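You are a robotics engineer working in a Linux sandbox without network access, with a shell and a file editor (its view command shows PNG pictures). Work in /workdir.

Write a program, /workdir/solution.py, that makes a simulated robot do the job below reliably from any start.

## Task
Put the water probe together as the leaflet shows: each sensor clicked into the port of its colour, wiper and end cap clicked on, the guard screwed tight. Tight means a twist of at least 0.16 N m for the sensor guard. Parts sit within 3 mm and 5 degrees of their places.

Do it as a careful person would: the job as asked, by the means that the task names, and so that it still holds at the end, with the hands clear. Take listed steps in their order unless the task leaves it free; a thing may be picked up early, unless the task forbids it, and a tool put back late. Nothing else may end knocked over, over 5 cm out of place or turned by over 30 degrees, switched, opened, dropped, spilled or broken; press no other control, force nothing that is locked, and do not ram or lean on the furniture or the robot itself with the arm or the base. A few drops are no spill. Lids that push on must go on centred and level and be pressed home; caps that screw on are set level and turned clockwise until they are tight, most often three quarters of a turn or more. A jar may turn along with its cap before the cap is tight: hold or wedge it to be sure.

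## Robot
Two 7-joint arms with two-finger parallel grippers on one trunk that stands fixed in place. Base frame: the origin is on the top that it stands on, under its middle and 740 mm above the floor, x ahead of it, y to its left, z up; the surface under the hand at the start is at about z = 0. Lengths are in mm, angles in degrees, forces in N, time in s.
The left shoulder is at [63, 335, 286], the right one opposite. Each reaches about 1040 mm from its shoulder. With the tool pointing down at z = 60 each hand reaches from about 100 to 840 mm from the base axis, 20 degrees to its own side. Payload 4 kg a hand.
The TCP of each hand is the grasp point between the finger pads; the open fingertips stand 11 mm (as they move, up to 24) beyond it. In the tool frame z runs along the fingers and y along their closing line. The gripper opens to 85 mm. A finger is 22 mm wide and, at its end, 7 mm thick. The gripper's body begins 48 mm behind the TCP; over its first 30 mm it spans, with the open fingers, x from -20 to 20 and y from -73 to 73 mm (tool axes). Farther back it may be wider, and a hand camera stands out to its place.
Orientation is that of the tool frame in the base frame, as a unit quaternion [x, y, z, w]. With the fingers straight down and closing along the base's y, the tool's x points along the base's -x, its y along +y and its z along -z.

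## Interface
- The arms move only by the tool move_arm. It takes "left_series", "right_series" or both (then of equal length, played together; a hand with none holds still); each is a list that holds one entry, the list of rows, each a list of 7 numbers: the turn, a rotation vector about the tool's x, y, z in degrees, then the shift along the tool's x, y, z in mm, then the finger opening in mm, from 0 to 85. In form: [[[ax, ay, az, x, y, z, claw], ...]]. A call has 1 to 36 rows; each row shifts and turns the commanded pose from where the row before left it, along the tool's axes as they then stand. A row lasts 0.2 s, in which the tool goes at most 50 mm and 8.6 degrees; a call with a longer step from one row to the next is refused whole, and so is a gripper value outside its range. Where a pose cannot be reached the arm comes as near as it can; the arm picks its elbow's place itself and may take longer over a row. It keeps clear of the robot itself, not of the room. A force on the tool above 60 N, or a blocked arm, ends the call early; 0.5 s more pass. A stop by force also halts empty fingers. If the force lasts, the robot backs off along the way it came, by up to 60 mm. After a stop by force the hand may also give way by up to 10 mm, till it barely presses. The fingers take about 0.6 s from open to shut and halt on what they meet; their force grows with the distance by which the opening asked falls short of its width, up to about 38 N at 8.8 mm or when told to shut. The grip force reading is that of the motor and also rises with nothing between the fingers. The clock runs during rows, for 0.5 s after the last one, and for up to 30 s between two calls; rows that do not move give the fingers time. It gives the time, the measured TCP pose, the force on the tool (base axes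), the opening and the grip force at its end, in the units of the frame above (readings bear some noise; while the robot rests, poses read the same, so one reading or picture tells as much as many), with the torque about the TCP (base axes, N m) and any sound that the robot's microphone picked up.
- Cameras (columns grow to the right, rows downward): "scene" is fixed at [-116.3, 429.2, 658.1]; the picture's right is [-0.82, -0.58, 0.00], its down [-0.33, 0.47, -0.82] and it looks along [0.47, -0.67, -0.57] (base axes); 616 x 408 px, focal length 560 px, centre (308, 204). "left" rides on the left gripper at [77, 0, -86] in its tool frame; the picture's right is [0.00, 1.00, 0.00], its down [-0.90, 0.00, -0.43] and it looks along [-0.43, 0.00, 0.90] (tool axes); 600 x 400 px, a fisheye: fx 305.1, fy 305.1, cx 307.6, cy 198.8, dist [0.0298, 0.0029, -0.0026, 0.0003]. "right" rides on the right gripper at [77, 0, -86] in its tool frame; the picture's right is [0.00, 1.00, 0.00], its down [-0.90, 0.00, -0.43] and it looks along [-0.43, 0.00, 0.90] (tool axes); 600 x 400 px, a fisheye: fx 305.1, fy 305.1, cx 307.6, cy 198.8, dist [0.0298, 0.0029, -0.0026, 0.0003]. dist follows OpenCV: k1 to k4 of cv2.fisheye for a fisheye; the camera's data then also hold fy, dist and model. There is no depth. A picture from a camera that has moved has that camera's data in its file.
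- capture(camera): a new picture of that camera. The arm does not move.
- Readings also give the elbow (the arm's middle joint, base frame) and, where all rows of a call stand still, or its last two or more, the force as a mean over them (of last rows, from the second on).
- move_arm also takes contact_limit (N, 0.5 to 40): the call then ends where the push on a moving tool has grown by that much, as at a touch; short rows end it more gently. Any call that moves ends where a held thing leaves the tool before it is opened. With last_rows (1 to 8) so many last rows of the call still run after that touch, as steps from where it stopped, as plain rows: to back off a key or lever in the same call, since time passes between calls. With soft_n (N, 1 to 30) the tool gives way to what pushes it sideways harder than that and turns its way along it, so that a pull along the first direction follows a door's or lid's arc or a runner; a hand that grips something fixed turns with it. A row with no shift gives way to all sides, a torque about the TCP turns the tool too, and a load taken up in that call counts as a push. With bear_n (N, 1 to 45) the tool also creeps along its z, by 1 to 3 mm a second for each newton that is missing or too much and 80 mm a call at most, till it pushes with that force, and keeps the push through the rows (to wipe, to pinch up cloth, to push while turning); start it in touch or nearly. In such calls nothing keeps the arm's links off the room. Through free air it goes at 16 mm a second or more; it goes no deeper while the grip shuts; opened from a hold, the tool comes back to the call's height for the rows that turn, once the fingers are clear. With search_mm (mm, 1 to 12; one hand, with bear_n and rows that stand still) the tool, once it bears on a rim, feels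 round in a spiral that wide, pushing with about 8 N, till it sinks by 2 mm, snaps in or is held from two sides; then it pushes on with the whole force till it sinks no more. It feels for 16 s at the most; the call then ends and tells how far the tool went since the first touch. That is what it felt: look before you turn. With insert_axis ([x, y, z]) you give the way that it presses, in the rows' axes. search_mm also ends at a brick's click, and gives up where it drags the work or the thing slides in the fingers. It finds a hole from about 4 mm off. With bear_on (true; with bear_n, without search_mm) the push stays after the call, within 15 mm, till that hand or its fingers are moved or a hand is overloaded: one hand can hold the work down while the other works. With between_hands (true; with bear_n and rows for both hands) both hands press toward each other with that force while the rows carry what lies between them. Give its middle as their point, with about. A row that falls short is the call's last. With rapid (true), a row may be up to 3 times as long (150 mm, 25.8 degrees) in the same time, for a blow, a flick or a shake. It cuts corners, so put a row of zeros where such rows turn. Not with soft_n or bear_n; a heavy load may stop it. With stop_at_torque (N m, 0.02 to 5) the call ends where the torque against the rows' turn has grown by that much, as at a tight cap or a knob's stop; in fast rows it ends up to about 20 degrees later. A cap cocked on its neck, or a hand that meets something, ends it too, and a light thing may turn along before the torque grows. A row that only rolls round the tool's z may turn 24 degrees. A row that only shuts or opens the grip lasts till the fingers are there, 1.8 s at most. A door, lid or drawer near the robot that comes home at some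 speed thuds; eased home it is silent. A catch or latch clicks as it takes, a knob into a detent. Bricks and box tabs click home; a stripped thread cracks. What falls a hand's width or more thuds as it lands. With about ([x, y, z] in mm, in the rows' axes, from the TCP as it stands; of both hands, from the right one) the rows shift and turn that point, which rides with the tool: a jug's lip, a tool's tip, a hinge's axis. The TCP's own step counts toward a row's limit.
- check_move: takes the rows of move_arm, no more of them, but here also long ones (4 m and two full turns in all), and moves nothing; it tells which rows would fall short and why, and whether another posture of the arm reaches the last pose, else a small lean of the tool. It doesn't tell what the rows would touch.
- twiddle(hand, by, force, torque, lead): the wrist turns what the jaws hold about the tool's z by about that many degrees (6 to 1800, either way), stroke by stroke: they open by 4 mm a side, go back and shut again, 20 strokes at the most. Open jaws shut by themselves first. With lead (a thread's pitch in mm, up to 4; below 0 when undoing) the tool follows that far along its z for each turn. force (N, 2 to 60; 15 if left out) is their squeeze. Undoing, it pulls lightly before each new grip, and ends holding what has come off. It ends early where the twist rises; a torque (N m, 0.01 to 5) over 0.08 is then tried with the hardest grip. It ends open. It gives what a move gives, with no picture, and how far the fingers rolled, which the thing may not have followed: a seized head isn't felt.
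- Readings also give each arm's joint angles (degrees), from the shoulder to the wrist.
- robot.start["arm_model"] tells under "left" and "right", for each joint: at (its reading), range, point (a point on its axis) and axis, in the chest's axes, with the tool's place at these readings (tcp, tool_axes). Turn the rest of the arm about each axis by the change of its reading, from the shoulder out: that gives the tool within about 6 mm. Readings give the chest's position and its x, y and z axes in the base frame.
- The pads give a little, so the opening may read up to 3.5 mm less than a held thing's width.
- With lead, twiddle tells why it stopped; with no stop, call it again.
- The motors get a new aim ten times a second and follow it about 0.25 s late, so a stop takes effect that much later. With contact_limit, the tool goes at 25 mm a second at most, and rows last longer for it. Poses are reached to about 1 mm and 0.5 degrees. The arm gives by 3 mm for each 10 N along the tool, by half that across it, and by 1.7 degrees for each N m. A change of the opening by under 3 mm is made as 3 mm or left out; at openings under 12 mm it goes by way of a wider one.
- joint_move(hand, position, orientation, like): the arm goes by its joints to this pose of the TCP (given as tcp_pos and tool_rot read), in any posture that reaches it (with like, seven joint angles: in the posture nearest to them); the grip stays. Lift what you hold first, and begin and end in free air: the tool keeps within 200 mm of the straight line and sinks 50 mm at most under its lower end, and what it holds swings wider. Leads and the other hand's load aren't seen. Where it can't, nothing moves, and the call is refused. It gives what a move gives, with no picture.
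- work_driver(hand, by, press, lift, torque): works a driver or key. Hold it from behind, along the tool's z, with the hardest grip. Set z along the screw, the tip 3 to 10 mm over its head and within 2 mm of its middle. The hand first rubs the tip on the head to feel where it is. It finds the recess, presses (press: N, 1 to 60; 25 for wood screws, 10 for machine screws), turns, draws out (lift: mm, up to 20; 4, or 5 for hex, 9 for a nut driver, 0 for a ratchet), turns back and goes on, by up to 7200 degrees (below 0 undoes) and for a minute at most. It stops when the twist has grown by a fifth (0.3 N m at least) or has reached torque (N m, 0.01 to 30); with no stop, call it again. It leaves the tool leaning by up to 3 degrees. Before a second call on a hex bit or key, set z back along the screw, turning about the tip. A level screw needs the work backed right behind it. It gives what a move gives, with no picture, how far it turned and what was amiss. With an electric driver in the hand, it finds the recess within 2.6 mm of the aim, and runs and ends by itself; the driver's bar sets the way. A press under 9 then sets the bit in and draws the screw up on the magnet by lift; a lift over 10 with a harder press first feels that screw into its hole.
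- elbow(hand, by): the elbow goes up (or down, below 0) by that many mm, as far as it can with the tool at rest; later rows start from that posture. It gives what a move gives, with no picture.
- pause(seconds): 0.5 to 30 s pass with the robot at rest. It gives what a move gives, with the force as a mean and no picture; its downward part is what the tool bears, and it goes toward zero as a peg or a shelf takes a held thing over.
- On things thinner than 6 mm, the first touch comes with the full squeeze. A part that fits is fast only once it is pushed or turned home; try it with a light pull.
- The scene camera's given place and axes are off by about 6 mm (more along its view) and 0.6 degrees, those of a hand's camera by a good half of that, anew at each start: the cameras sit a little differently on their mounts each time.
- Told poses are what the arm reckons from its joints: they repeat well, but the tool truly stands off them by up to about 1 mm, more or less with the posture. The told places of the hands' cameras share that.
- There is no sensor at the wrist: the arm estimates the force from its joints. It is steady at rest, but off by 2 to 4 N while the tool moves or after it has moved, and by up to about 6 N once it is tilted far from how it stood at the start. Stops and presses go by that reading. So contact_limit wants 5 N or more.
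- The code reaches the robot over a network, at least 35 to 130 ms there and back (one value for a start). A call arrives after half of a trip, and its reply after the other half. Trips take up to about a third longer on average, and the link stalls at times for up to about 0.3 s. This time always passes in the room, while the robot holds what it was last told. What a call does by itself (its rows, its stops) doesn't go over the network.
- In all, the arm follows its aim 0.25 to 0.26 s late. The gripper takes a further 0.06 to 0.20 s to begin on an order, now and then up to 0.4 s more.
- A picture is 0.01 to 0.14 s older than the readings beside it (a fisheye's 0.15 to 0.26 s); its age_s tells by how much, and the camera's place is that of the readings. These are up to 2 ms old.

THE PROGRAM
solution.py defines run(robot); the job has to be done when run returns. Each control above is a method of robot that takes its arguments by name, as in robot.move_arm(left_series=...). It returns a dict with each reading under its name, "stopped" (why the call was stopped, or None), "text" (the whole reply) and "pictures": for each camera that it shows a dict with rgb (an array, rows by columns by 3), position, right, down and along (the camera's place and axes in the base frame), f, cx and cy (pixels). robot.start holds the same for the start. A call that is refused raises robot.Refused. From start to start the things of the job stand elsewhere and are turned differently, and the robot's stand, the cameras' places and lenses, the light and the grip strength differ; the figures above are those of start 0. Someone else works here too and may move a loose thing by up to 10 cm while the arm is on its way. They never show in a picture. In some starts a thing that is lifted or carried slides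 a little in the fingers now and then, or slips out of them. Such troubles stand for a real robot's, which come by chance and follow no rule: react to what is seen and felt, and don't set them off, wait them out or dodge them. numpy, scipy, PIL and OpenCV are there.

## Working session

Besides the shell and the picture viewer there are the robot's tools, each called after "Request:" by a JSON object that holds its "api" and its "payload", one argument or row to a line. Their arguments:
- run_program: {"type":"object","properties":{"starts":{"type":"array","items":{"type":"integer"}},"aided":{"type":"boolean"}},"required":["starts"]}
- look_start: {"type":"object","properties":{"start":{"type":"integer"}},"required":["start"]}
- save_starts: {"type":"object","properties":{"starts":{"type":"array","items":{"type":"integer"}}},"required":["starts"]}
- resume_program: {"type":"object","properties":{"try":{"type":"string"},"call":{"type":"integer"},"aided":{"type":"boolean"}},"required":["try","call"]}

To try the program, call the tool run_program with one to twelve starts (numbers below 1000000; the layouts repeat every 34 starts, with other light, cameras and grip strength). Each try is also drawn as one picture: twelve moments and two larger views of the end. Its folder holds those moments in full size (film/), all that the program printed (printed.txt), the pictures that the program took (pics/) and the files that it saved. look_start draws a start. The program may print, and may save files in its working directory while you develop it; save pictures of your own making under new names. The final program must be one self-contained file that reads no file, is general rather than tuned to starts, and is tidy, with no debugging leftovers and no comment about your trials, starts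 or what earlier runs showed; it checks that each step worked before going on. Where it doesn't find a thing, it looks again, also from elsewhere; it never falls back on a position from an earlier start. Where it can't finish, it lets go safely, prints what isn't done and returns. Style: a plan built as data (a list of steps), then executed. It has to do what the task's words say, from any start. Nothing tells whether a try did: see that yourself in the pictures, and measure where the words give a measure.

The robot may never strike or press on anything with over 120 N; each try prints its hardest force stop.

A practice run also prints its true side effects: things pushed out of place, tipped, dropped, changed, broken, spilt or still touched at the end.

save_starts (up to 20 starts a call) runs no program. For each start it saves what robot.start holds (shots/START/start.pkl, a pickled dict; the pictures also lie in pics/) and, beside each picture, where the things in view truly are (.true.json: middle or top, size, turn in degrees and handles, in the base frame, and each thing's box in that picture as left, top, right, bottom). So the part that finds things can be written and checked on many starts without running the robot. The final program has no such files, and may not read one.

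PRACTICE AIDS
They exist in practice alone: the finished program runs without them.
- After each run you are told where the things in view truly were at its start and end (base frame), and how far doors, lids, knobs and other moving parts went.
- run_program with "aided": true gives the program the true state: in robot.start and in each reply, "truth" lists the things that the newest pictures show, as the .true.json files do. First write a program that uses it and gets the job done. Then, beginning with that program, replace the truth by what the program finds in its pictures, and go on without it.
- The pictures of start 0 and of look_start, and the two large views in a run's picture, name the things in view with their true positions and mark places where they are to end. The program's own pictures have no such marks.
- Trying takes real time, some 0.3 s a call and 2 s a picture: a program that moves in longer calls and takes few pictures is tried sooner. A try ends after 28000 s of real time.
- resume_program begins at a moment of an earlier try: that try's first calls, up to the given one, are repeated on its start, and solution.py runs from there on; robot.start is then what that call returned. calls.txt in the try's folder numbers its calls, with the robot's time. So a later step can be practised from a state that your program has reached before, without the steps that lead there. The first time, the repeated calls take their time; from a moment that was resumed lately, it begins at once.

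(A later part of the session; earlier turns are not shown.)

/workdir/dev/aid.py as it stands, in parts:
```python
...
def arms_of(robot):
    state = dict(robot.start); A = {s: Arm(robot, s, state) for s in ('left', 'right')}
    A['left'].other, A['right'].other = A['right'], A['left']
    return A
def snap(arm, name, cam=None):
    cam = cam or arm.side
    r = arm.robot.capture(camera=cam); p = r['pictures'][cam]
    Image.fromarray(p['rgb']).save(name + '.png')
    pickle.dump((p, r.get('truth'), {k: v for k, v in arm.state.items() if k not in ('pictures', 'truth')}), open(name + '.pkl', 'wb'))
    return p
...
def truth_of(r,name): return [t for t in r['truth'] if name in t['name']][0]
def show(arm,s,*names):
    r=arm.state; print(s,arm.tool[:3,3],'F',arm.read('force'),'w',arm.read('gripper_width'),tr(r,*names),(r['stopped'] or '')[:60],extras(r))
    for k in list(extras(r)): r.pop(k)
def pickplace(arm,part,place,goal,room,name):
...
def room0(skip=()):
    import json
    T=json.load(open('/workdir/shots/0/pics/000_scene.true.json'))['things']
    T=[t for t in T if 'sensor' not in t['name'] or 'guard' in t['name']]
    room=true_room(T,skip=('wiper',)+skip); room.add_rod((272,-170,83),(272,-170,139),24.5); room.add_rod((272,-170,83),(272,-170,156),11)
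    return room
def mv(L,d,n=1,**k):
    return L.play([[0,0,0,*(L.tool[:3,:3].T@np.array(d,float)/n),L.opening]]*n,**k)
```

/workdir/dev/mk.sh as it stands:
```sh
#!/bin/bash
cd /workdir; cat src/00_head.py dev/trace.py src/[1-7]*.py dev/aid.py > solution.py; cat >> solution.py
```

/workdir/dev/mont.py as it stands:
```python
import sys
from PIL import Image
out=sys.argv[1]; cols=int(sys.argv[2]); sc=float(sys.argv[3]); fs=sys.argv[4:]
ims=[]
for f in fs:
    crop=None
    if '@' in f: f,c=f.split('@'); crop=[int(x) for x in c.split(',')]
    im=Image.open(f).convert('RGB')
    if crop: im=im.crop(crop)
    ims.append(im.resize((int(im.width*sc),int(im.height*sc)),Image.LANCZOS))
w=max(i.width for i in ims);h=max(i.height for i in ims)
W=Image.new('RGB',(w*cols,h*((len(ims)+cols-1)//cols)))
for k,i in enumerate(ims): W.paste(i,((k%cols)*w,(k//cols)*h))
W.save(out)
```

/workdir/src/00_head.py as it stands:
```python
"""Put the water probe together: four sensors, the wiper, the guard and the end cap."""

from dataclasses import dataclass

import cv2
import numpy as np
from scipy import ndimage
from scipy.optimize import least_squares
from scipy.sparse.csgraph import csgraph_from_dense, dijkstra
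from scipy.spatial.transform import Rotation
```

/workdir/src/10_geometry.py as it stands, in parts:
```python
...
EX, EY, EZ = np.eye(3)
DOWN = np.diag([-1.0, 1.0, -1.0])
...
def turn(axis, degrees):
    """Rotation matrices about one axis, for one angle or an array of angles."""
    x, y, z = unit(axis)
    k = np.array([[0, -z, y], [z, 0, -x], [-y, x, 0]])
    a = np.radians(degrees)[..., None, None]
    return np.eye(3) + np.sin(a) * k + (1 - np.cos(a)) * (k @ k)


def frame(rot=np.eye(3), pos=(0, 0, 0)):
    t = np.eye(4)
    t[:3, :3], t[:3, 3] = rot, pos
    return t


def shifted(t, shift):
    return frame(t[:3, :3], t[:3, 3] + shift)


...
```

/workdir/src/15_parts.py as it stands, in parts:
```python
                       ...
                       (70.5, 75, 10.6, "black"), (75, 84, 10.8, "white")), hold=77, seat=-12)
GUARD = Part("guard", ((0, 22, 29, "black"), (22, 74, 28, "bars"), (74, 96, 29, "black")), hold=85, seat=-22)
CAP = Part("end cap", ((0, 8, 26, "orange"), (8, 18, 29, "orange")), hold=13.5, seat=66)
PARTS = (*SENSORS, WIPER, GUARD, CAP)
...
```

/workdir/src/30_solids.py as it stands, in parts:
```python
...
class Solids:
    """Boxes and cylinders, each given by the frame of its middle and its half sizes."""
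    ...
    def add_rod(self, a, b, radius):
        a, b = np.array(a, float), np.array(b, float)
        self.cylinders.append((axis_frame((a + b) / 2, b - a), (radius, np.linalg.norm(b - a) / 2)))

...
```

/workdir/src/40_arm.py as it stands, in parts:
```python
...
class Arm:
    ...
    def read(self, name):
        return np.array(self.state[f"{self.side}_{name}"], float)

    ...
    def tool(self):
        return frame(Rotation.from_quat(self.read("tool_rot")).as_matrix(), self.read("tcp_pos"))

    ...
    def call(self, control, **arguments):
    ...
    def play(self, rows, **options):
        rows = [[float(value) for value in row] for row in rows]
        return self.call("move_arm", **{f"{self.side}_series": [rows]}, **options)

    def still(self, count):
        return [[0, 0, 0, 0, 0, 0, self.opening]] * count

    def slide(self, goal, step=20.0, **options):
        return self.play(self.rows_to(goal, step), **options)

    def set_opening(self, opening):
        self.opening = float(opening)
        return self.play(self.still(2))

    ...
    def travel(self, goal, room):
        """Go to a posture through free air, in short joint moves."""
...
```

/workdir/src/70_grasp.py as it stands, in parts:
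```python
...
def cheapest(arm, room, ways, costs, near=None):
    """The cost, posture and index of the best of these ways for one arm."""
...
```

View /tmp/m.png

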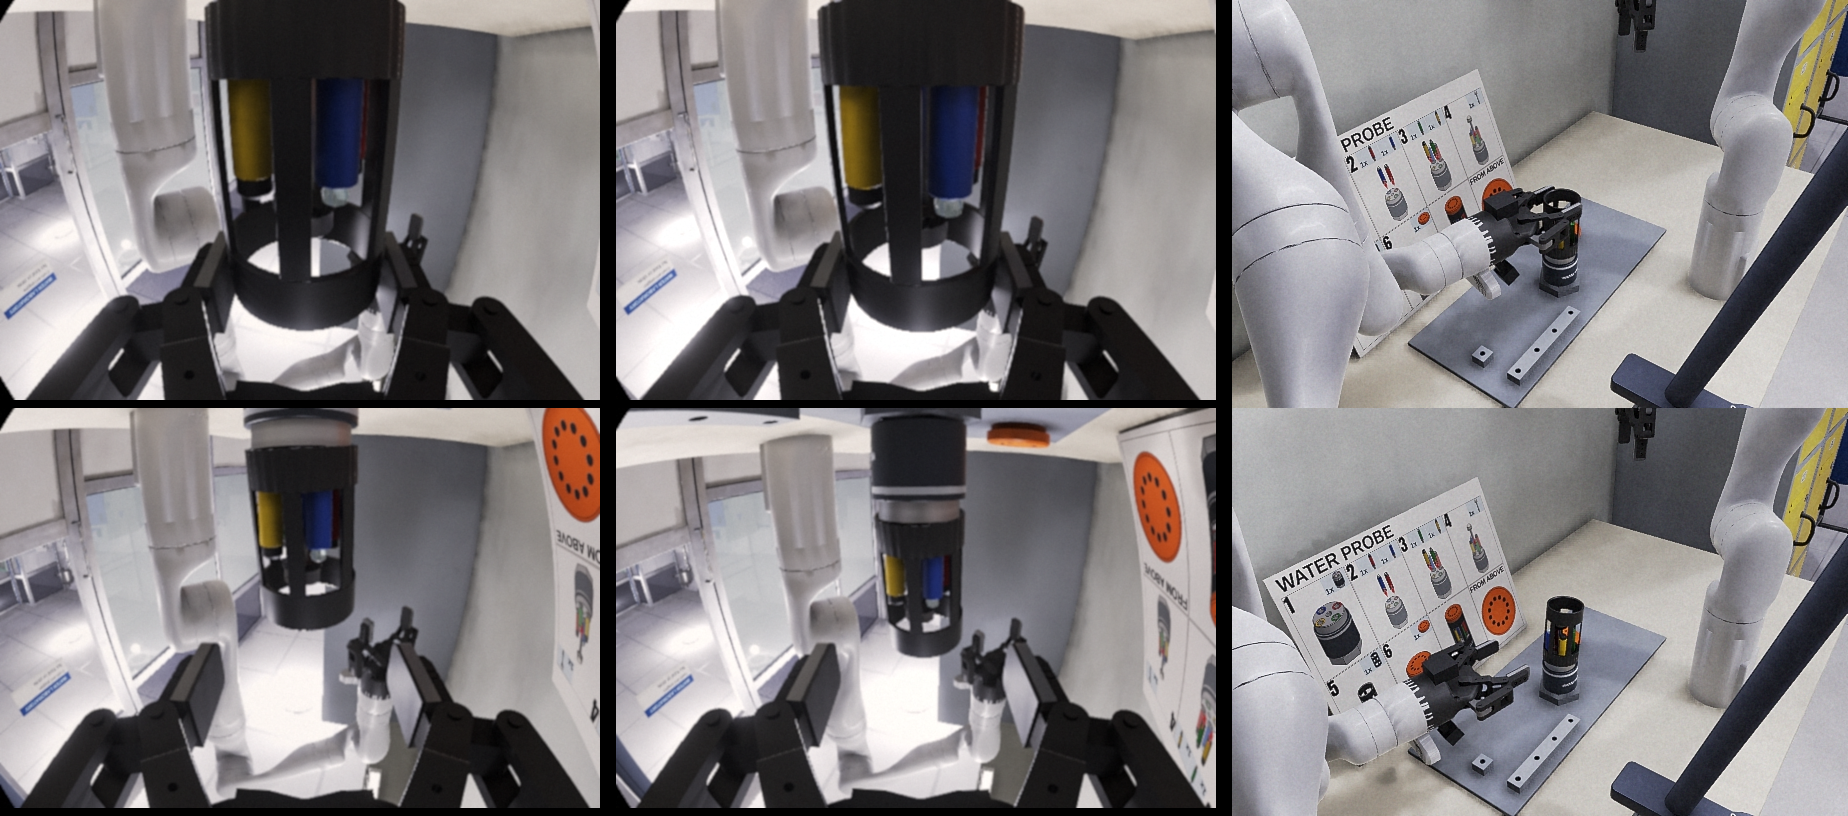

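```bash
cd /workdir && dev/mk.sh <<'E'
def run(robot):
    A=arms_of(robot); L=A['left']; R=A['right']; L.opening=85.
    show(L,'start','guard','body')
    room=room0(('guard',)); r2=room+Solids(); r2.add_rod((272,-173,83),(272,-173,178),33)
    g=truth_of(robot.start,'guard')['centre']
    ways=[[frame(turn(EZ,y)@DOWN,np.array([271.5,-172,175.])+h*EZ) for h in (45,0)] for y in (0,180)]
    c,q,i=cheapest(L,room,ways,np.zeros(2)); L.set_opening(85); L.travel(q,r2); snap(L,'above')
    L.slide(ways[i][1],step=8,contact_limit=6); show(L,'at','guard'); snap(L,'at')
    L.set_opening(0); show(L,'gripped','guard'); snap(L,'gripped')
    mv(L,(0,0,8),2); show(L,'lifted','guard','body'); snap(L,'lifted'); snap(L,'lifted_scene','scene')
E
```

```text
(no output)
```

Request:
{"api": "resume_program", "payload": {
  "try": "runs/019_start0",
  "call": 210,
  "aided": true
}}

```text
start 0: the program ran to its end; ended at 349 s after 13 calls; force stops 0; side effects: wp guard is still touched; picture: runs/020_start0/film.png
truly, at the start (base frame, mm): blue sensor middle [212.0, -20.0, 40.0], turned -90.0 degrees; red sensor middle [212.0, -110.0, 43.0], turned -90.0 degrees; yellow sensor middle [212.0, -65.0, 44.0], turned -90.0 degrees; green sensor middle [212.0, 25.0, 44.0], turned -90.0 degrees; wiper middle [254.0, 17.0, 16.0], turned -178.0 degrees; sensor guard middle [221.0, -260.0, 37.0], turned 149.0 degrees; end cap middle [334.0, -281.0, 17.0], turned 177.0 degrees; water probe leaflet middle [498.0, -81.0, 143.0], turned -89.0 degrees; probe body middle [272.0, -170.0, 46.0], turned -90.0 degrees; grey work board middle [287.0, -170.0, 11.0], turned -90.0 degrees
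truly, at the end (base frame, mm): blue sensor middle [285.0, -157.0, 101.0], turned 33.0 degrees; red sensor middle [285.0, -182.0, 104.0], turned -89.0 degrees; yellow sensor middle [260.0, -157.0, 105.0], turned -136.0 degrees; green sensor middle [260.0, -182.0, 105.0], turned -91.0 degrees; wiper middle [272.0, -170.0, 113.0], turned 85.0 degrees; sensor guard middle [273.0, -170.0, 135.0], turned 85.0 degrees; end cap middle [334.0, -281.0, 17.0], turned 177.0 degrees; probe body middle [272.0, -170.0, 46.0], turned -90.0 degrees; grey work board middle [287.0, -170.0, 11.0], turned -90.0 degrees; water probe leaflet middle [498.0, -81.0, 143.0], turned -89.0 degrees
start [303.8 -65.9 126.7] F [ 0.9 -2.5 -0.6] w 70.0 [('sensor g', [273.0, -177.0, 127.0], 85.0, 7), ('probe bo', [272.0, -170.0, 46.0], -90.0, 0)]  {}
at [ 270.9 -171.8  174.4] F [ 0.9 -0.1  1.3] w 84.8 [('sensor g', [273.0, -177.0, 127.0], 85.0, 7)]  {}
gripped [ 270.9 -172.   176.6] F [ 1.2 -1.   5. ] w 58.4 [('sensor g', [272.0, -170.0, 129.0], 86.0, 3)]  {}
lifted [ 271.2 -171.5  182.9] F [-0.2 -0.5  0.3] w 58.4 [('sensor g', [273.0, -170.0, 135.0], 85.0, 2), ('probe bo', [272.0, -170.0, 46.0], -90.0, 0)]  {}
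```

```bash
cd /workdir && python dev/mont.py /tmp/m.png 3 1 runs/020_start0/{above,at,gripped,lifted,lifted_scene}.png; tail -1 runs/020_start0/calls.txt; dev/mk.sh <<'E'
def run(robot):
    A=arms_of(robot); L=A['left']; R=A['right']; L.opening=0.
    show(L,'start','guard','body')
    mv(L,(0,0,-14),5,contact_limit=6); show(L,'down','guard')
    r=L.play(L.still(4),bear_n=8,search_mm=4); show(L,'search','guard','body'); snap(L,'searched')
    r=L.play([[0,0,-8,0,0,0,0]]*8,bear_n=8); show(L,'ccw','guard','body')
    r=L.play([[0,0,8,0,0,0,0]]*8,bear_n=8); show(L,'cw','guard','body')
E
```

```text
223 348.8 s capture
```

View /tmp/m.png

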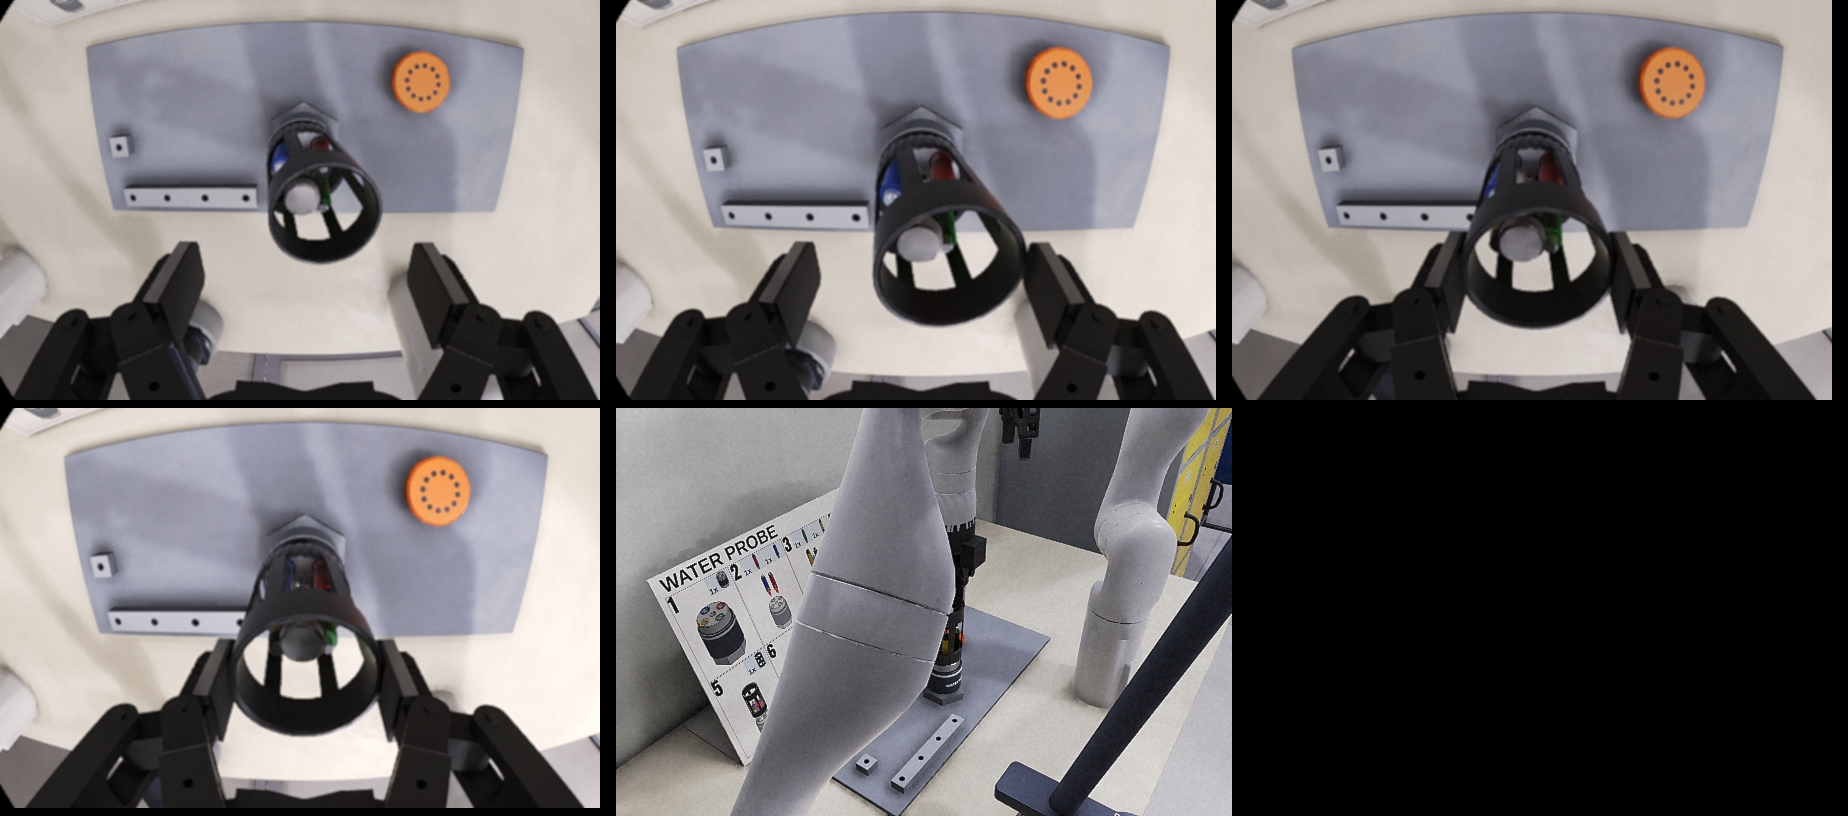

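Request:
{"api": "resume_program", "payload": {
  "try": "runs/020_start0",
  "call": 223,
  "aided": true
}}

```text
start 0: the program ran to its end; ended at 370 s after 5 calls; force stops 0; side effects: wp guard is still touched; picture: runs/021_start0/film.png
truly, at the start (base frame, mm): blue sensor middle [212.0, -20.0, 40.0], turned -90.0 degrees; red sensor middle [212.0, -110.0, 43.0], turned -90.0 degrees; yellow sensor middle [212.0, -65.0, 44.0], turned -90.0 degrees; green sensor middle [212.0, 25.0, 44.0], turned -90.0 degrees; wiper middle [254.0, 17.0, 16.0], turned -178.0 degrees; sensor guard middle [221.0, -260.0, 37.0], turned 149.0 degrees; end cap middle [334.0, -281.0, 17.0], turned 177.0 degrees; water probe leaflet middle [498.0, -81.0, 143.0], turned -89.0 degrees; probe body middle [272.0, -170.0, 46.0], turned -90.0 degrees; grey work board middle [287.0, -170.0, 11.0], turned -90.0 degrees
truly, at the end (base frame, mm): blue sensor middle [284.0, -156.0, 101.0], turned 35.0 degrees; red sensor middle [285.0, -181.0, 104.0], turned -87.0 degrees; yellow sensor middle [259.0, -157.0, 105.0], turned -134.0 degrees; green sensor middle [260.0, -182.0, 105.0], turned -88.0 degrees; wiper middle [272.0, -169.0, 113.0], turned 87.0 degrees; sensor guard middle [272.0, -169.0, 124.0], turned 30.0 degrees; end cap middle [334.0, -281.0, 17.0], turned 177.0 degrees; probe body middle [272.0, -170.0, 46.0], turned -88.0 degrees; grey work board middle [287.0, -170.0, 11.0], turned -90.0 degrees; water probe leaflet middle [498.0, -81.0, 143.0], turned -89.0 degrees
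start [ 271.1 -171.7  182.6] F [-0.1 -0.5  0.2] w 58.4 [('sensor g', [273.0, -170.0, 135.0], 85.0, 2), ('probe bo', [272.0, -170.0, 46.0], -90.0, 0)]  {}
down [ 271.  -172.5  177.1] F [ 0.7 -2.7  1.4] w 58.4 [('sensor g', [272.0, -171.0, 129.0], 85.0, 2)] stopped in row 5 (left hand): the force on the tool changed  {}
search [ 271.9 -168.3  171.1] F [ 0.4 -1.9  0.2] w 57.8 [('sensor g', [273.0, -169.0, 124.0], 87.0, 1), ('probe bo', [273.0, -169.0, 46.0], -90.0, 1)] stopped in row 4 (left hand): it sank and bears again, or is {'the left tool went since the first touch': [1.0, 3.9, -6.0]}
ccw [ 272.2 -169.9  168.4] F [-0.7 -1.9  7.5] w 57.8 [('sensor g', [272.0, -170.0, 124.0], 92.0, 0), ('probe bo', [272.0, -170.0, 46.0], -88.0, 0)]  {}
cw [ 272.2 -168.4  168.3] F [ 0.6 -0.1  9.4] w 57.8 [('sensor g', [272.0, -169.0, 124.0], 30.0, 1), ('probe bo', [272.0, -170.0, 46.0], -88.0, 1)]  {}
```

```bash
cd /workdir && tail -1 runs/021_start0/calls.txt; dev/mk.sh <<'E'
def run(robot):
    A=arms_of(robot); L=A['left']; R=A['right']; L.opening=0.
    show(L,'start','guard','body')
    for i in range(4):
        r=L.call('twiddle',hand='left',by=360,force=30,torque=0.24,lead=1.5); print(r['stopped']); print('T',r['left_wrist_torque'],r['time_s']); show(L,'tw','guard','body','board')
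    print(r['text'])
    snap(L,'end')
E
```

```text
228 370.3 s move_arm
```

Request:
{"api": "resume_program", "payload": {
  "try": "runs/021_start0",
  "call": 228,
  "aided": true
}}

```text
start 0: the program ran to its end; ended at 477 s after 5 calls; force stops 0; side effects: none; picture: runs/022_start0/film.png
truly, at the start (base frame, mm): blue sensor middle [212.0, -20.0, 40.0], turned -90.0 degrees; red sensor middle [212.0, -110.0, 43.0], turned -90.0 degrees; yellow sensor middle [212.0, -65.0, 44.0], turned -90.0 degrees; green sensor middle [212.0, 25.0, 44.0], turned -90.0 degrees; wiper middle [254.0, 17.0, 16.0], turned -178.0 degrees; sensor guard middle [221.0, -260.0, 37.0], turned 149.0 degrees; end cap middle [334.0, -281.0, 17.0], turned 177.0 degrees; water probe leaflet middle [498.0, -81.0, 143.0], turned -89.0 degrees; probe body middle [272.0, -170.0, 46.0], turned -90.0 degrees; grey work board middle [287.0, -170.0, 11.0], turned -90.0 degrees
truly, at the end (base frame, mm): blue sensor middle [286.0, -157.0, 101.0], turned 33.0 degrees; red sensor middle [286.0, -182.0, 104.0], turned -89.0 degrees; yellow sensor middle [261.0, -157.0, 105.0], turned -136.0 degrees; green sensor middle [261.0, -182.0, 105.0], turned -91.0 degrees; wiper middle [274.0, -169.0, 113.0], turned 85.0 degrees; sensor guard middle [274.0, -169.0, 118.0], turned 87.0 degrees; end cap middle [334.0, -281.0, 17.0], turned 176.0 degrees; probe body middle [274.0, -169.0, 46.0], turned -90.0 degrees; grey work board middle [289.0, -169.0, 11.0], turned -91.0 degrees; water probe leaflet middle [498.0, -81.0, 143.0], turned -89.0 degrees
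start [ 272.  -168.4  168.1] F [ 0.6 -0.1  9.4] w 57.8 [('sensor g', [272.0, -169.0, 124.0], 30.0, 1), ('probe bo', [272.0, -170.0, 46.0], -88.0, 1)]  {}
None
T [-0.01, 0.14, -0.15] 393.0
tw [ 273.8 -166.5  166.8] F [ 1.  -0.6  1.2] w 71.6 [('sensor g', [272.0, -170.0, 122.0], 30.0, 0), ('probe bo', [272.0, -170.0, 46.0], -92.0, 0), ('grey wor', [287.0, -170.0, 11.0], -90.0, 0)]  {'fingers rolled': 360.0, 'strokes': 3}
None
T [0.19, -0.13, -0.09] 425.4
tw [ 274.4 -166.5  167.3] F [ 0.6 -1.4 -0.2] w 71.6 [('sensor g', [272.0, -170.0, 120.0], 30.0, 0), ('probe bo', [272.0, -170.0, 46.0], -92.0, 0), ('grey wor', [287.0, -170.0, 11.0], -90.0, 0)]  {'fingers rolled': 360.0, 'strokes': 3}
the twist at the wrist rose to the torque asked for
T [-0.12, -0.34, -0.16] 464.8
tw [ 273.6 -168.4  168.5] F [-1.2  0.1  1.1] w 71.3 [('sensor g', [273.0, -170.0, 118.0], 87.0, 0), ('probe bo', [273.0, -170.0, 46.0], -90.0, 0), ('grey wor', [288.0, -169.0, 11.0], -91.0, 0)] the twist at the wrist rose to the torque asked for {'fingers rolled': 297.0, 'strokes': 4}
the twist at the wrist rose to the torque asked for
T [-0.15, -0.16, -0.17] 477.0
tw [ 273.9 -168.1  168.6] F [0.4 0.3 0.9] w 71.9 [('sensor g', [274.0, -169.0, 118.0], 87.0, 0), ('probe bo', [274.0, -169.0, 46.0], -90.0, 0), ('grey wor', [289.0, -169.0, 11.0], -91.0, 0)] the twist at the wrist rose to the torque asked for {'fingers rolled': 2.0, 'strokes': 2}
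time_s: 477.0
left_tcp_pos: [273.9, -168.1, 168.6]
left_tool_rot: [0.83, -0.558, -0.007, 0.01]
left_force: [0.4, 0.3, 0.9]
left_mean force: [0.39, 0.12, 0.89]
left_wrist_torque: [-0.15, -0.16, -0.17]
left_gripper_width: 71.9
left_grip_force: 0.0
left_joint angles: [58.7, 39.0, -12.6, 77.7, 7.2, 64.2, -4.0]
left_elbow: [201.9, 107.0, 613.9]
right_tcp_pos: [329.8, -479.6, 329.8]
right_tool_rot: [-0.382, 0.924, -0.002, 0.002]
right_force: [0.7, 2.8, 1.6]
right_mean force: [0.72, 2.8, 1.66]
right_wrist_torque: [-0.31, -0.01, -0.01]
right_gripper_width: 85.1
right_grip_force: 0.1
right_joint angles: [40.0, -3.8, 66.7, 103.8, 3.5, 77.4, -109.2]
right_elbow: [49.0, -351.1, 706.0]
chest position: [0.1, -0.1, 285.8]
chest axes: [[1.0, 0.0, 0.0], [0.0, 1.0, 0.0], [0.0, 0.0, 1.0]]
fingers rolled: 2.0
strokes: 2
stopped: the twist at the wrist rose to the torque asked for
```

```bash
cd /workdir && tail -1 runs/022_start0/calls.txt; dev/mk.sh <<'E'
def run(robot):
    A=arms_of(robot); L=A['left']; R=A['right']; L.opening=72.
    show(L,'start','guard','body')
    L.set_opening(0); print('T',L.read('wrist_torque').tolist())
    for i in range(10):
        r=L.play([[0,0,1.5,0,0,0,0]]+L.still(3)); print('T',r['left_wrist_torque'],np.degrees(np.arctan2(L.tool[1,0],L.tool[0,0])).round(1)); show(L,'tw','guard','body','board')
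    L.set_opening(72); show(L,'open','guard','body','board')
    for t in (0.35,0.5,0.8,1.2):
        r=L.call('twiddle',hand='left',by=40,force=40,torque=t,lead=2); print(t,r['stopped']); show(L,'tw','guard','body','board')
E
```

```text
233 477.0 s capture
```

Request:
{"api": "resume_program", "payload": {
  "try": "runs/022_start0",
  "call": 233,
  "aided": true
}}

```text
start 0: the program ran to its end; ended at 544 s after 16 calls; force stops 0; side effects: none; picture: runs/023_start0/film.png
truly, at the start (base frame, mm): blue sensor middle [212.0, -20.0, 40.0], turned -90.0 degrees; red sensor middle [212.0, -110.0, 43.0], turned -90.0 degrees; yellow sensor middle [212.0, -65.0, 44.0], turned -90.0 degrees; green sensor middle [212.0, 25.0, 44.0], turned -90.0 degrees; wiper middle [254.0, 17.0, 16.0], turned -178.0 degrees; sensor guard middle [221.0, -260.0, 37.0], turned 149.0 degrees; end cap middle [334.0, -281.0, 17.0], turned 177.0 degrees; water probe leaflet middle [498.0, -81.0, 143.0], turned -89.0 degrees; probe body middle [272.0, -170.0, 46.0], turned -90.0 degrees; grey work board middle [287.0, -170.0, 11.0], turned -90.0 degrees
truly, at the end (base frame, mm): blue sensor middle [290.0, -155.0, 101.0], turned 21.0 degrees; red sensor middle [285.0, -180.0, 104.0], turned -102.0 degrees; yellow sensor middle [266.0, -150.0, 105.0], turned -149.0 degrees; green sensor middle [261.0, -174.0, 105.0], turned -103.0 degrees; wiper middle [275.0, -165.0, 113.0], turned 73.0 degrees; sensor guard middle [275.0, -165.0, 118.0], turned 74.0 degrees; end cap middle [316.0, -286.0, 17.0], turned 166.0 degrees; probe body middle [275.0, -165.0, 46.0], turned -103.0 degrees; grey work board middle [290.0, -168.0, 11.0], turned -101.0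 degrees; water probe leaflet middle [507.0, -83.0, 144.0], turned -90.0 degrees
[289.0, -169.0, 11.0], -91.0, 0)]  {}
T [-0.13, -0.51, 0.46] -77.3
tw [ 274.3 -167.6  168.7] F [-0.2  0.6  0.5] w 58.1 [('sensor g', [274.0, -169.0, 118.0], 84.0, 0), ('probe bo', [274.0, -169.0, 46.0], -93.0, 0), ('grey wor', [289.0, -169.0, 11.0], -91.0, 0)]  {}
T [-0.01, -0.58, 0.37] -78.6
tw [ 274.4 -167.7  168.8] F [-1.8 -0.8  0.9] w 58.1 [('sensor g', [274.0, -169.0, 118.0], 84.0, 0), ('probe bo', [274.0, -169.0, 46.0], -93.0, 0), ('grey wor', [289.0, -169.0, 11.0], -91.0, 0)]  {}
T [0.08, -0.28, 0.23] -80.6
tw [ 274.2 -167.9  168.8] F [2.1 0.5 1.5] w 57.8 [('sensor g', [274.0, -169.0, 118.0], 84.0, 0), ('probe bo', [274.0, -169.0, 46.0], -93.0, 0), ('grey wor', [289.0, -169.0, 11.0], -91.0, 0)]  {}
T [0.01, -0.43, 0.15] -82.1
tw [ 274.3 -167.9  168.8] F [-0.7 -0.1  0. ] w 57.8 [('sensor g', [274.0, -169.0, 118.0], 84.0, 0), ('probe bo', [274.0, -169.0, 46.0], -93.0, 0), ('grey wor', [289.0, -169.0, 11.0], -91.0, 0)]  {}
open [ 274.  -168.   168.7] F [ 0.4 -1.9  1.9] w 72.3 [('sensor g', [274.0, -169.0, 118.0], 84.0, 0), ('probe bo', [274.0, -169.0, 46.0], -93.0, 0), ('grey wor', [289.0, -169.0, 11.0], -91.0, 0)]  {}
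0.35 the twist at the wrist rose to the torque asked for
tw [ 274.2 -168.   169.3] F [ 0.1  0.2 -0.6] w 71.3 [('sensor g', [275.0, -167.0, 118.0], 83.0, 0), ('probe bo', [275.0, -167.0, 46.0], -94.0, 0), ('grey wor', [290.0, -168.0, 11.0], -93.0, 0)] the twist at the wrist rose to the torque asked for {'fingers rolled': 2.0, 'strokes': 2}
0.5 the twist at the wrist rose to the torque asked for
tw [ 275.  -168.   168.8] F [0.5 1.1 2.2] w 71.6 [('sensor g', [275.0, -166.0, 118.0], 82.0, 0), ('probe bo', [275.0, -166.0, 46.0], -95.0, 0), ('grey wor', [290.0, -167.0, 11.0], -94.0, 0)] the twist at the wrist rose to the torque asked for {'fingers rolled': 2.0, 'strokes': 2}
0.8 the twist at the wrist rose to the torque asked for
tw [ 275.1 -167.6  169.2] F [0.4 0.7 0.7] w 71.9 [('sensor g', [276.0, -165.0, 118.0], 79.0, 0), ('probe bo', [276.0, -165.0, 46.0], -97.0, 0), ('grey wor', [291.0, -168.0, 11.0], -99.0, 0)] the twist at the wrist rose to the torque asked for {'fingers rolled': 10.0, 'strokes': 2}
1.2 the twist at the wrist rose to the torque asked for
tw [ 273.6 -166.8  169.4] F [ 1.1 -1.   0.3] w 71.3 [('sensor g', [275.0, -165.0, 118.0], 74.0, 0), ('probe bo', [275.0, -165.0, 46.0], -103.0, 0), ('grey wor', [290.0, -168.0, 11.0], -101.0, 0)] the twist at the wrist rose to the torque asked for {'fingers rolled': 20.0, 'strokes': 2}
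```

```bash
cd /workdir && sed -i 's/hold=85, seat=-22)/hold=85, seat=-13)/; s/hold=13.5, seat=66)/hold=13.5, seat=75)/' src/15_parts.py; dev/mk.sh <<'E'
def run(robot):
    A=arms_of(robot); L=A['left']; R=A['right']; L.opening=72.
    show(L,'start','guard','body','cap')
    L.set_opening(82); mv(L,(0,0,50),3)
    room=room0(('guard','cap')); room.add_rod((274,-169,83),(274,-169,166),29)
    place=frame(pos=(333.5,-281,8)); goal=frame(pos=(273.5,-169,158))
    way=pickplace(L,CAP,place,goal,room,'cap')
    L.slide(shifted(way[-1],14*EZ),step=8,contact_limit=6); show(L,'near','cap','guard'); snap(L,'cap_near'); snap(L,'cap_near_scene','scene')
E
```

```text
(no output)
```

Request:
{"api": "resume_program", "payload": {
  "try": "runs/022_start0",
  "call": 233,
  "aided": true
}}

```text
start 0: the program ran to its end; ended at 495 s after 16 calls; force stops 0; side effects: wp end is still touched; picture: runs/024_start0/film.png
truly, at the start (base frame, mm): blue sensor middle [212.0, -20.0, 40.0], turned -90.0 degrees; red sensor middle [212.0, -110.0, 43.0], turned -90.0 degrees; yellow sensor middle [212.0, -65.0, 44.0], turned -90.0 degrees; green sensor middle [212.0, 25.0, 44.0], turned -90.0 degrees; wiper middle [254.0, 17.0, 16.0], turned -178.0 degrees; sensor guard middle [221.0, -260.0, 37.0], turned 149.0 degrees; end cap middle [334.0, -281.0, 17.0], turned 177.0 degrees; water probe leaflet middle [498.0, -81.0, 143.0], turned -89.0 degrees; probe body middle [272.0, -170.0, 46.0], turned -90.0 degrees; grey work board middle [287.0, -170.0, 11.0], turned -90.0 degrees
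truly, at the end (base frame, mm): blue sensor middle [286.0, -157.0, 101.0], turned 33.0 degrees; red sensor middle [286.0, -182.0, 104.0], turned -89.0 degrees; yellow sensor middle [261.0, -157.0, 105.0], turned -136.0 degrees; green sensor middle [261.0, -182.0, 105.0], turned -91.0 degrees; wiper middle [274.0, -169.0, 113.0], turned 85.0 degrees; sensor guard middle [274.0, -169.0, 118.0], turned 87.0 degrees; end cap middle [273.0, -170.0, 181.0], turned 176.0 degrees; probe body middle [274.0, -169.0, 46.0], turned -90.0 degrees; grey work board middle [289.0, -169.0, 11.0], turned -91.0 degrees; water probe leaflet middle [498.0, -81.0, 143.0], turned -89.0 degrees
start [ 273.7 -168.   168.6] F [0.4 0.2 1. ] w 71.9 [('sensor g', [274.0, -169.0, 118.0], 87.0, 0), ('end cap', [334.0, -281.0, 17.0], 176.0, 0), ('probe bo', [274.0, -169.0, 46.0], -90.0, 0)]  {}
grip 34 lean 0.0 hold in tool [ 0.   0.  15.2] cpu 0.6075964669999999
gripped [ 333.4 -281.5   37.2] F [ 0.2 -1.1  3.6] w 58.1 [('end cap', [334.0, -282.0, 17.0], 176.0, 0)]  {}
lifted [ 333.6 -281.2   96.1] F [ 0.6  0.9 -1. ] w 58.1 [('end cap', [334.0, -281.0, 76.0], 176.0, 0)]  {}
hover [ 273.6 -169.6  222.4] F [ 0.  -1.8  2.4] w 58.1 [('end cap', [274.0, -170.0, 202.0], 177.0, 0)]  {}
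near [ 273.  -169.7  201. ] F [-0.1  0.6 -1.4] w 58.1 [('sensor g', [274.0, -169.0, 118.0], 87.0, 0), ('end cap', [273.0, -170.0, 181.0], 176.0, 0)]  {}
```

```bash
cd /workdir && python dev/mont.py /tmp/m.png 3 1 runs/024_start0/cap_{pre,at,held,hover,near,near_scene}.png; tail -1 runs/024_start0/calls.txt; dev/mk.sh <<'E'
def run(robot):
    A=arms_of(robot); L=A['left']; R=A['right']; L.opening=0.
    show(L,'start','guard','cap')
    mv(L,(0.5,0.5,0)); show(L,'shift','guard','cap')
    mv(L,(0,0,-18),8,contact_limit=6); show(L,'down','cap'); snap(L,'down'); snap(L,'down_scene','scene')
    r=L.play(L.still(4),bear_n=10,search_mm=4); show(L,'search','guard','cap'); snap(L,'searched')
    for n in (18,27,36,45):
        r=L.play(L.still(8),bear_n=n); show(L,f'bear{n}','cap','guard')
        if 'heard' in r: break
    L.set_opening(75); show(L,'open','cap','guard'); mv(L,(0,0,50),3); snap(L,'done'); snap(L,'done_scene','scene')
E
```

```text
249 494.6 s capture
```

View /tmp/m.png

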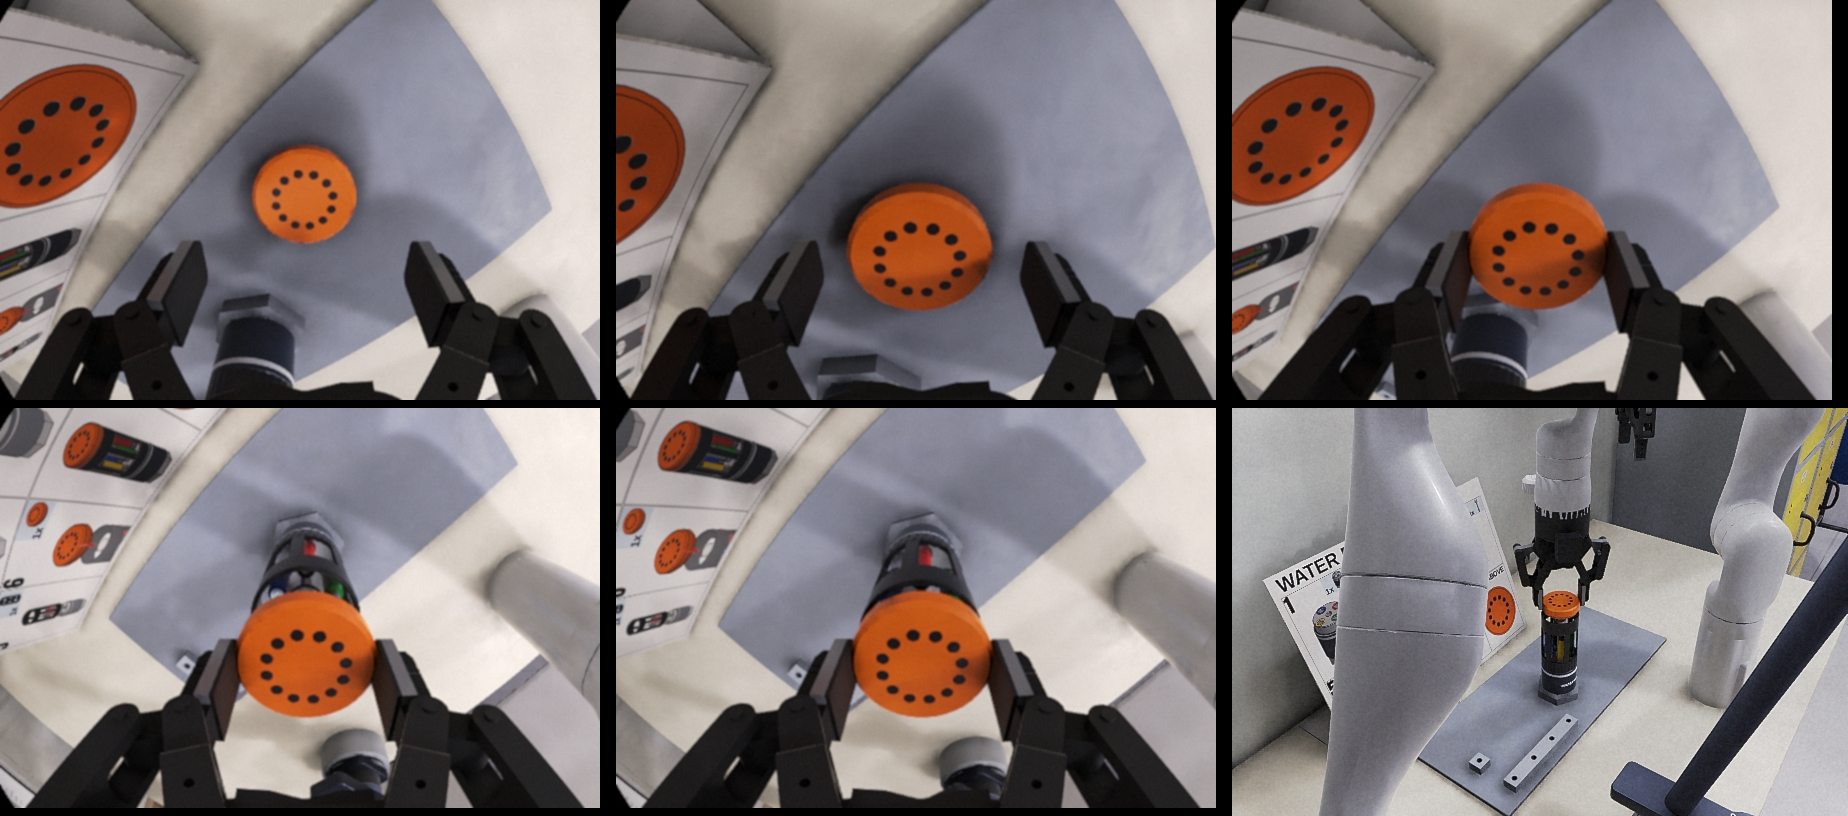

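Request:
{"api": "resume_program", "payload": {
  "try": "runs/024_start0",
  "call": 249,
  "aided": true
}}

```text
start 0: the program ran to its end; ended at 523 s after 12 calls; force stops 0; side effects: none; picture: runs/025_start0/film.png
truly, at the start (base frame, mm): blue sensor middle [212.0, -20.0, 40.0], turned -90.0 degrees; red sensor middle [212.0, -110.0, 43.0], turned -90.0 degrees; yellow sensor middle [212.0, -65.0, 44.0], turned -90.0 degrees; green sensor middle [212.0, 25.0, 44.0], turned -90.0 degrees; wiper middle [254.0, 17.0, 16.0], turned -178.0 degrees; sensor guard middle [221.0, -260.0, 37.0], turned 149.0 degrees; end cap middle [334.0, -281.0, 17.0], turned 177.0 degrees; water probe leaflet middle [498.0, -81.0, 143.0], turned -89.0 degrees; probe body middle [272.0, -170.0, 46.0], turned -90.0 degrees; grey work board middle [287.0, -170.0, 11.0], turned -90.0 degrees
truly, at the end (base frame, mm): blue sensor middle [287.0, -157.0, 101.0], turned 33.0 degrees; red sensor middle [286.0, -182.0, 104.0], turned -89.0 degrees; yellow sensor middle [262.0, -157.0, 105.0], turned -136.0 degrees; green sensor middle [261.0, -182.0, 105.0], turned -91.0 degrees; sensor guard middle [274.0, -169.0, 118.0], turned 87.0 degrees; end cap middle [274.0, -169.0, 168.0], turned 169.0 degrees; probe body middle [274.0, -169.0, 46.0], turned -90.0 degrees; grey work board middle [289.0, -169.0, 11.0], turned -91.0 degrees; water probe leaflet middle [498.0, -81.0, 143.0], turned -89.0 degrees
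start [ 273.1 -169.6  200.9] F [ 0.   0.6 -1.4] w 56.8 [('sensor g', [274.0, -169.0, 118.0], 87.0, 0), ('end cap', [273.0, -170.0, 180.0], 169.0, 0)]  {}
shift [ 274.1 -168.7  200.4] F [ 0.3  0.6 -1.1] w 56.8 [('sensor g', [274.0, -169.0, 118.0], 87.0, 0), ('end cap', [274.0, -169.0, 180.0], 169.0, 0)]  {}
down [ 273.6 -168.8  189.9] F [-0.6  1.1  1.5] w 56.8 [('end cap', [274.0, -169.0, 169.0], 169.0, 0)] stopped in row 8 (left hand): the force on the tool changed  {}
search [ 273.4 -168.8  189.7] F [-0.9 -1.4  8.3] w 56.8 [('sensor g', [274.0, -169.0, 118.0], 86.0, 0), ('end cap', [274.0, -169.0, 169.0], 169.0, 0)]  {'the left tool went since the first touch': [-0.2, 0.5, -0.1]}
bear18 [ 274.2 -169.5  189.7] F [-1.4  0.5 17.3] w 56.8 [('sensor g', [274.0, -169.0, 118.0], 86.0, 0), ('end cap', [274.0, -170.0, 169.0], 169.0, 0)]  {}
bear27 [ 274.1 -169.6  188.4] F [-1.7  3.1 26.7] w 56.8 [('sensor g', [274.0, -170.0, 118.0], 87.0, 0), ('end cap', [274.0, -170.0, 168.0], 169.0, 0)]  {'heard': 'snap'}
open [ 274.  -169.2  188.5] F [ 0.2  0.1 -1. ] w 74.9 [('sensor g', [274.0, -169.0, 118.0], 87.0, 0), ('end cap', [274.0, -169.0, 168.0], 169.0, 0)]  {}
```

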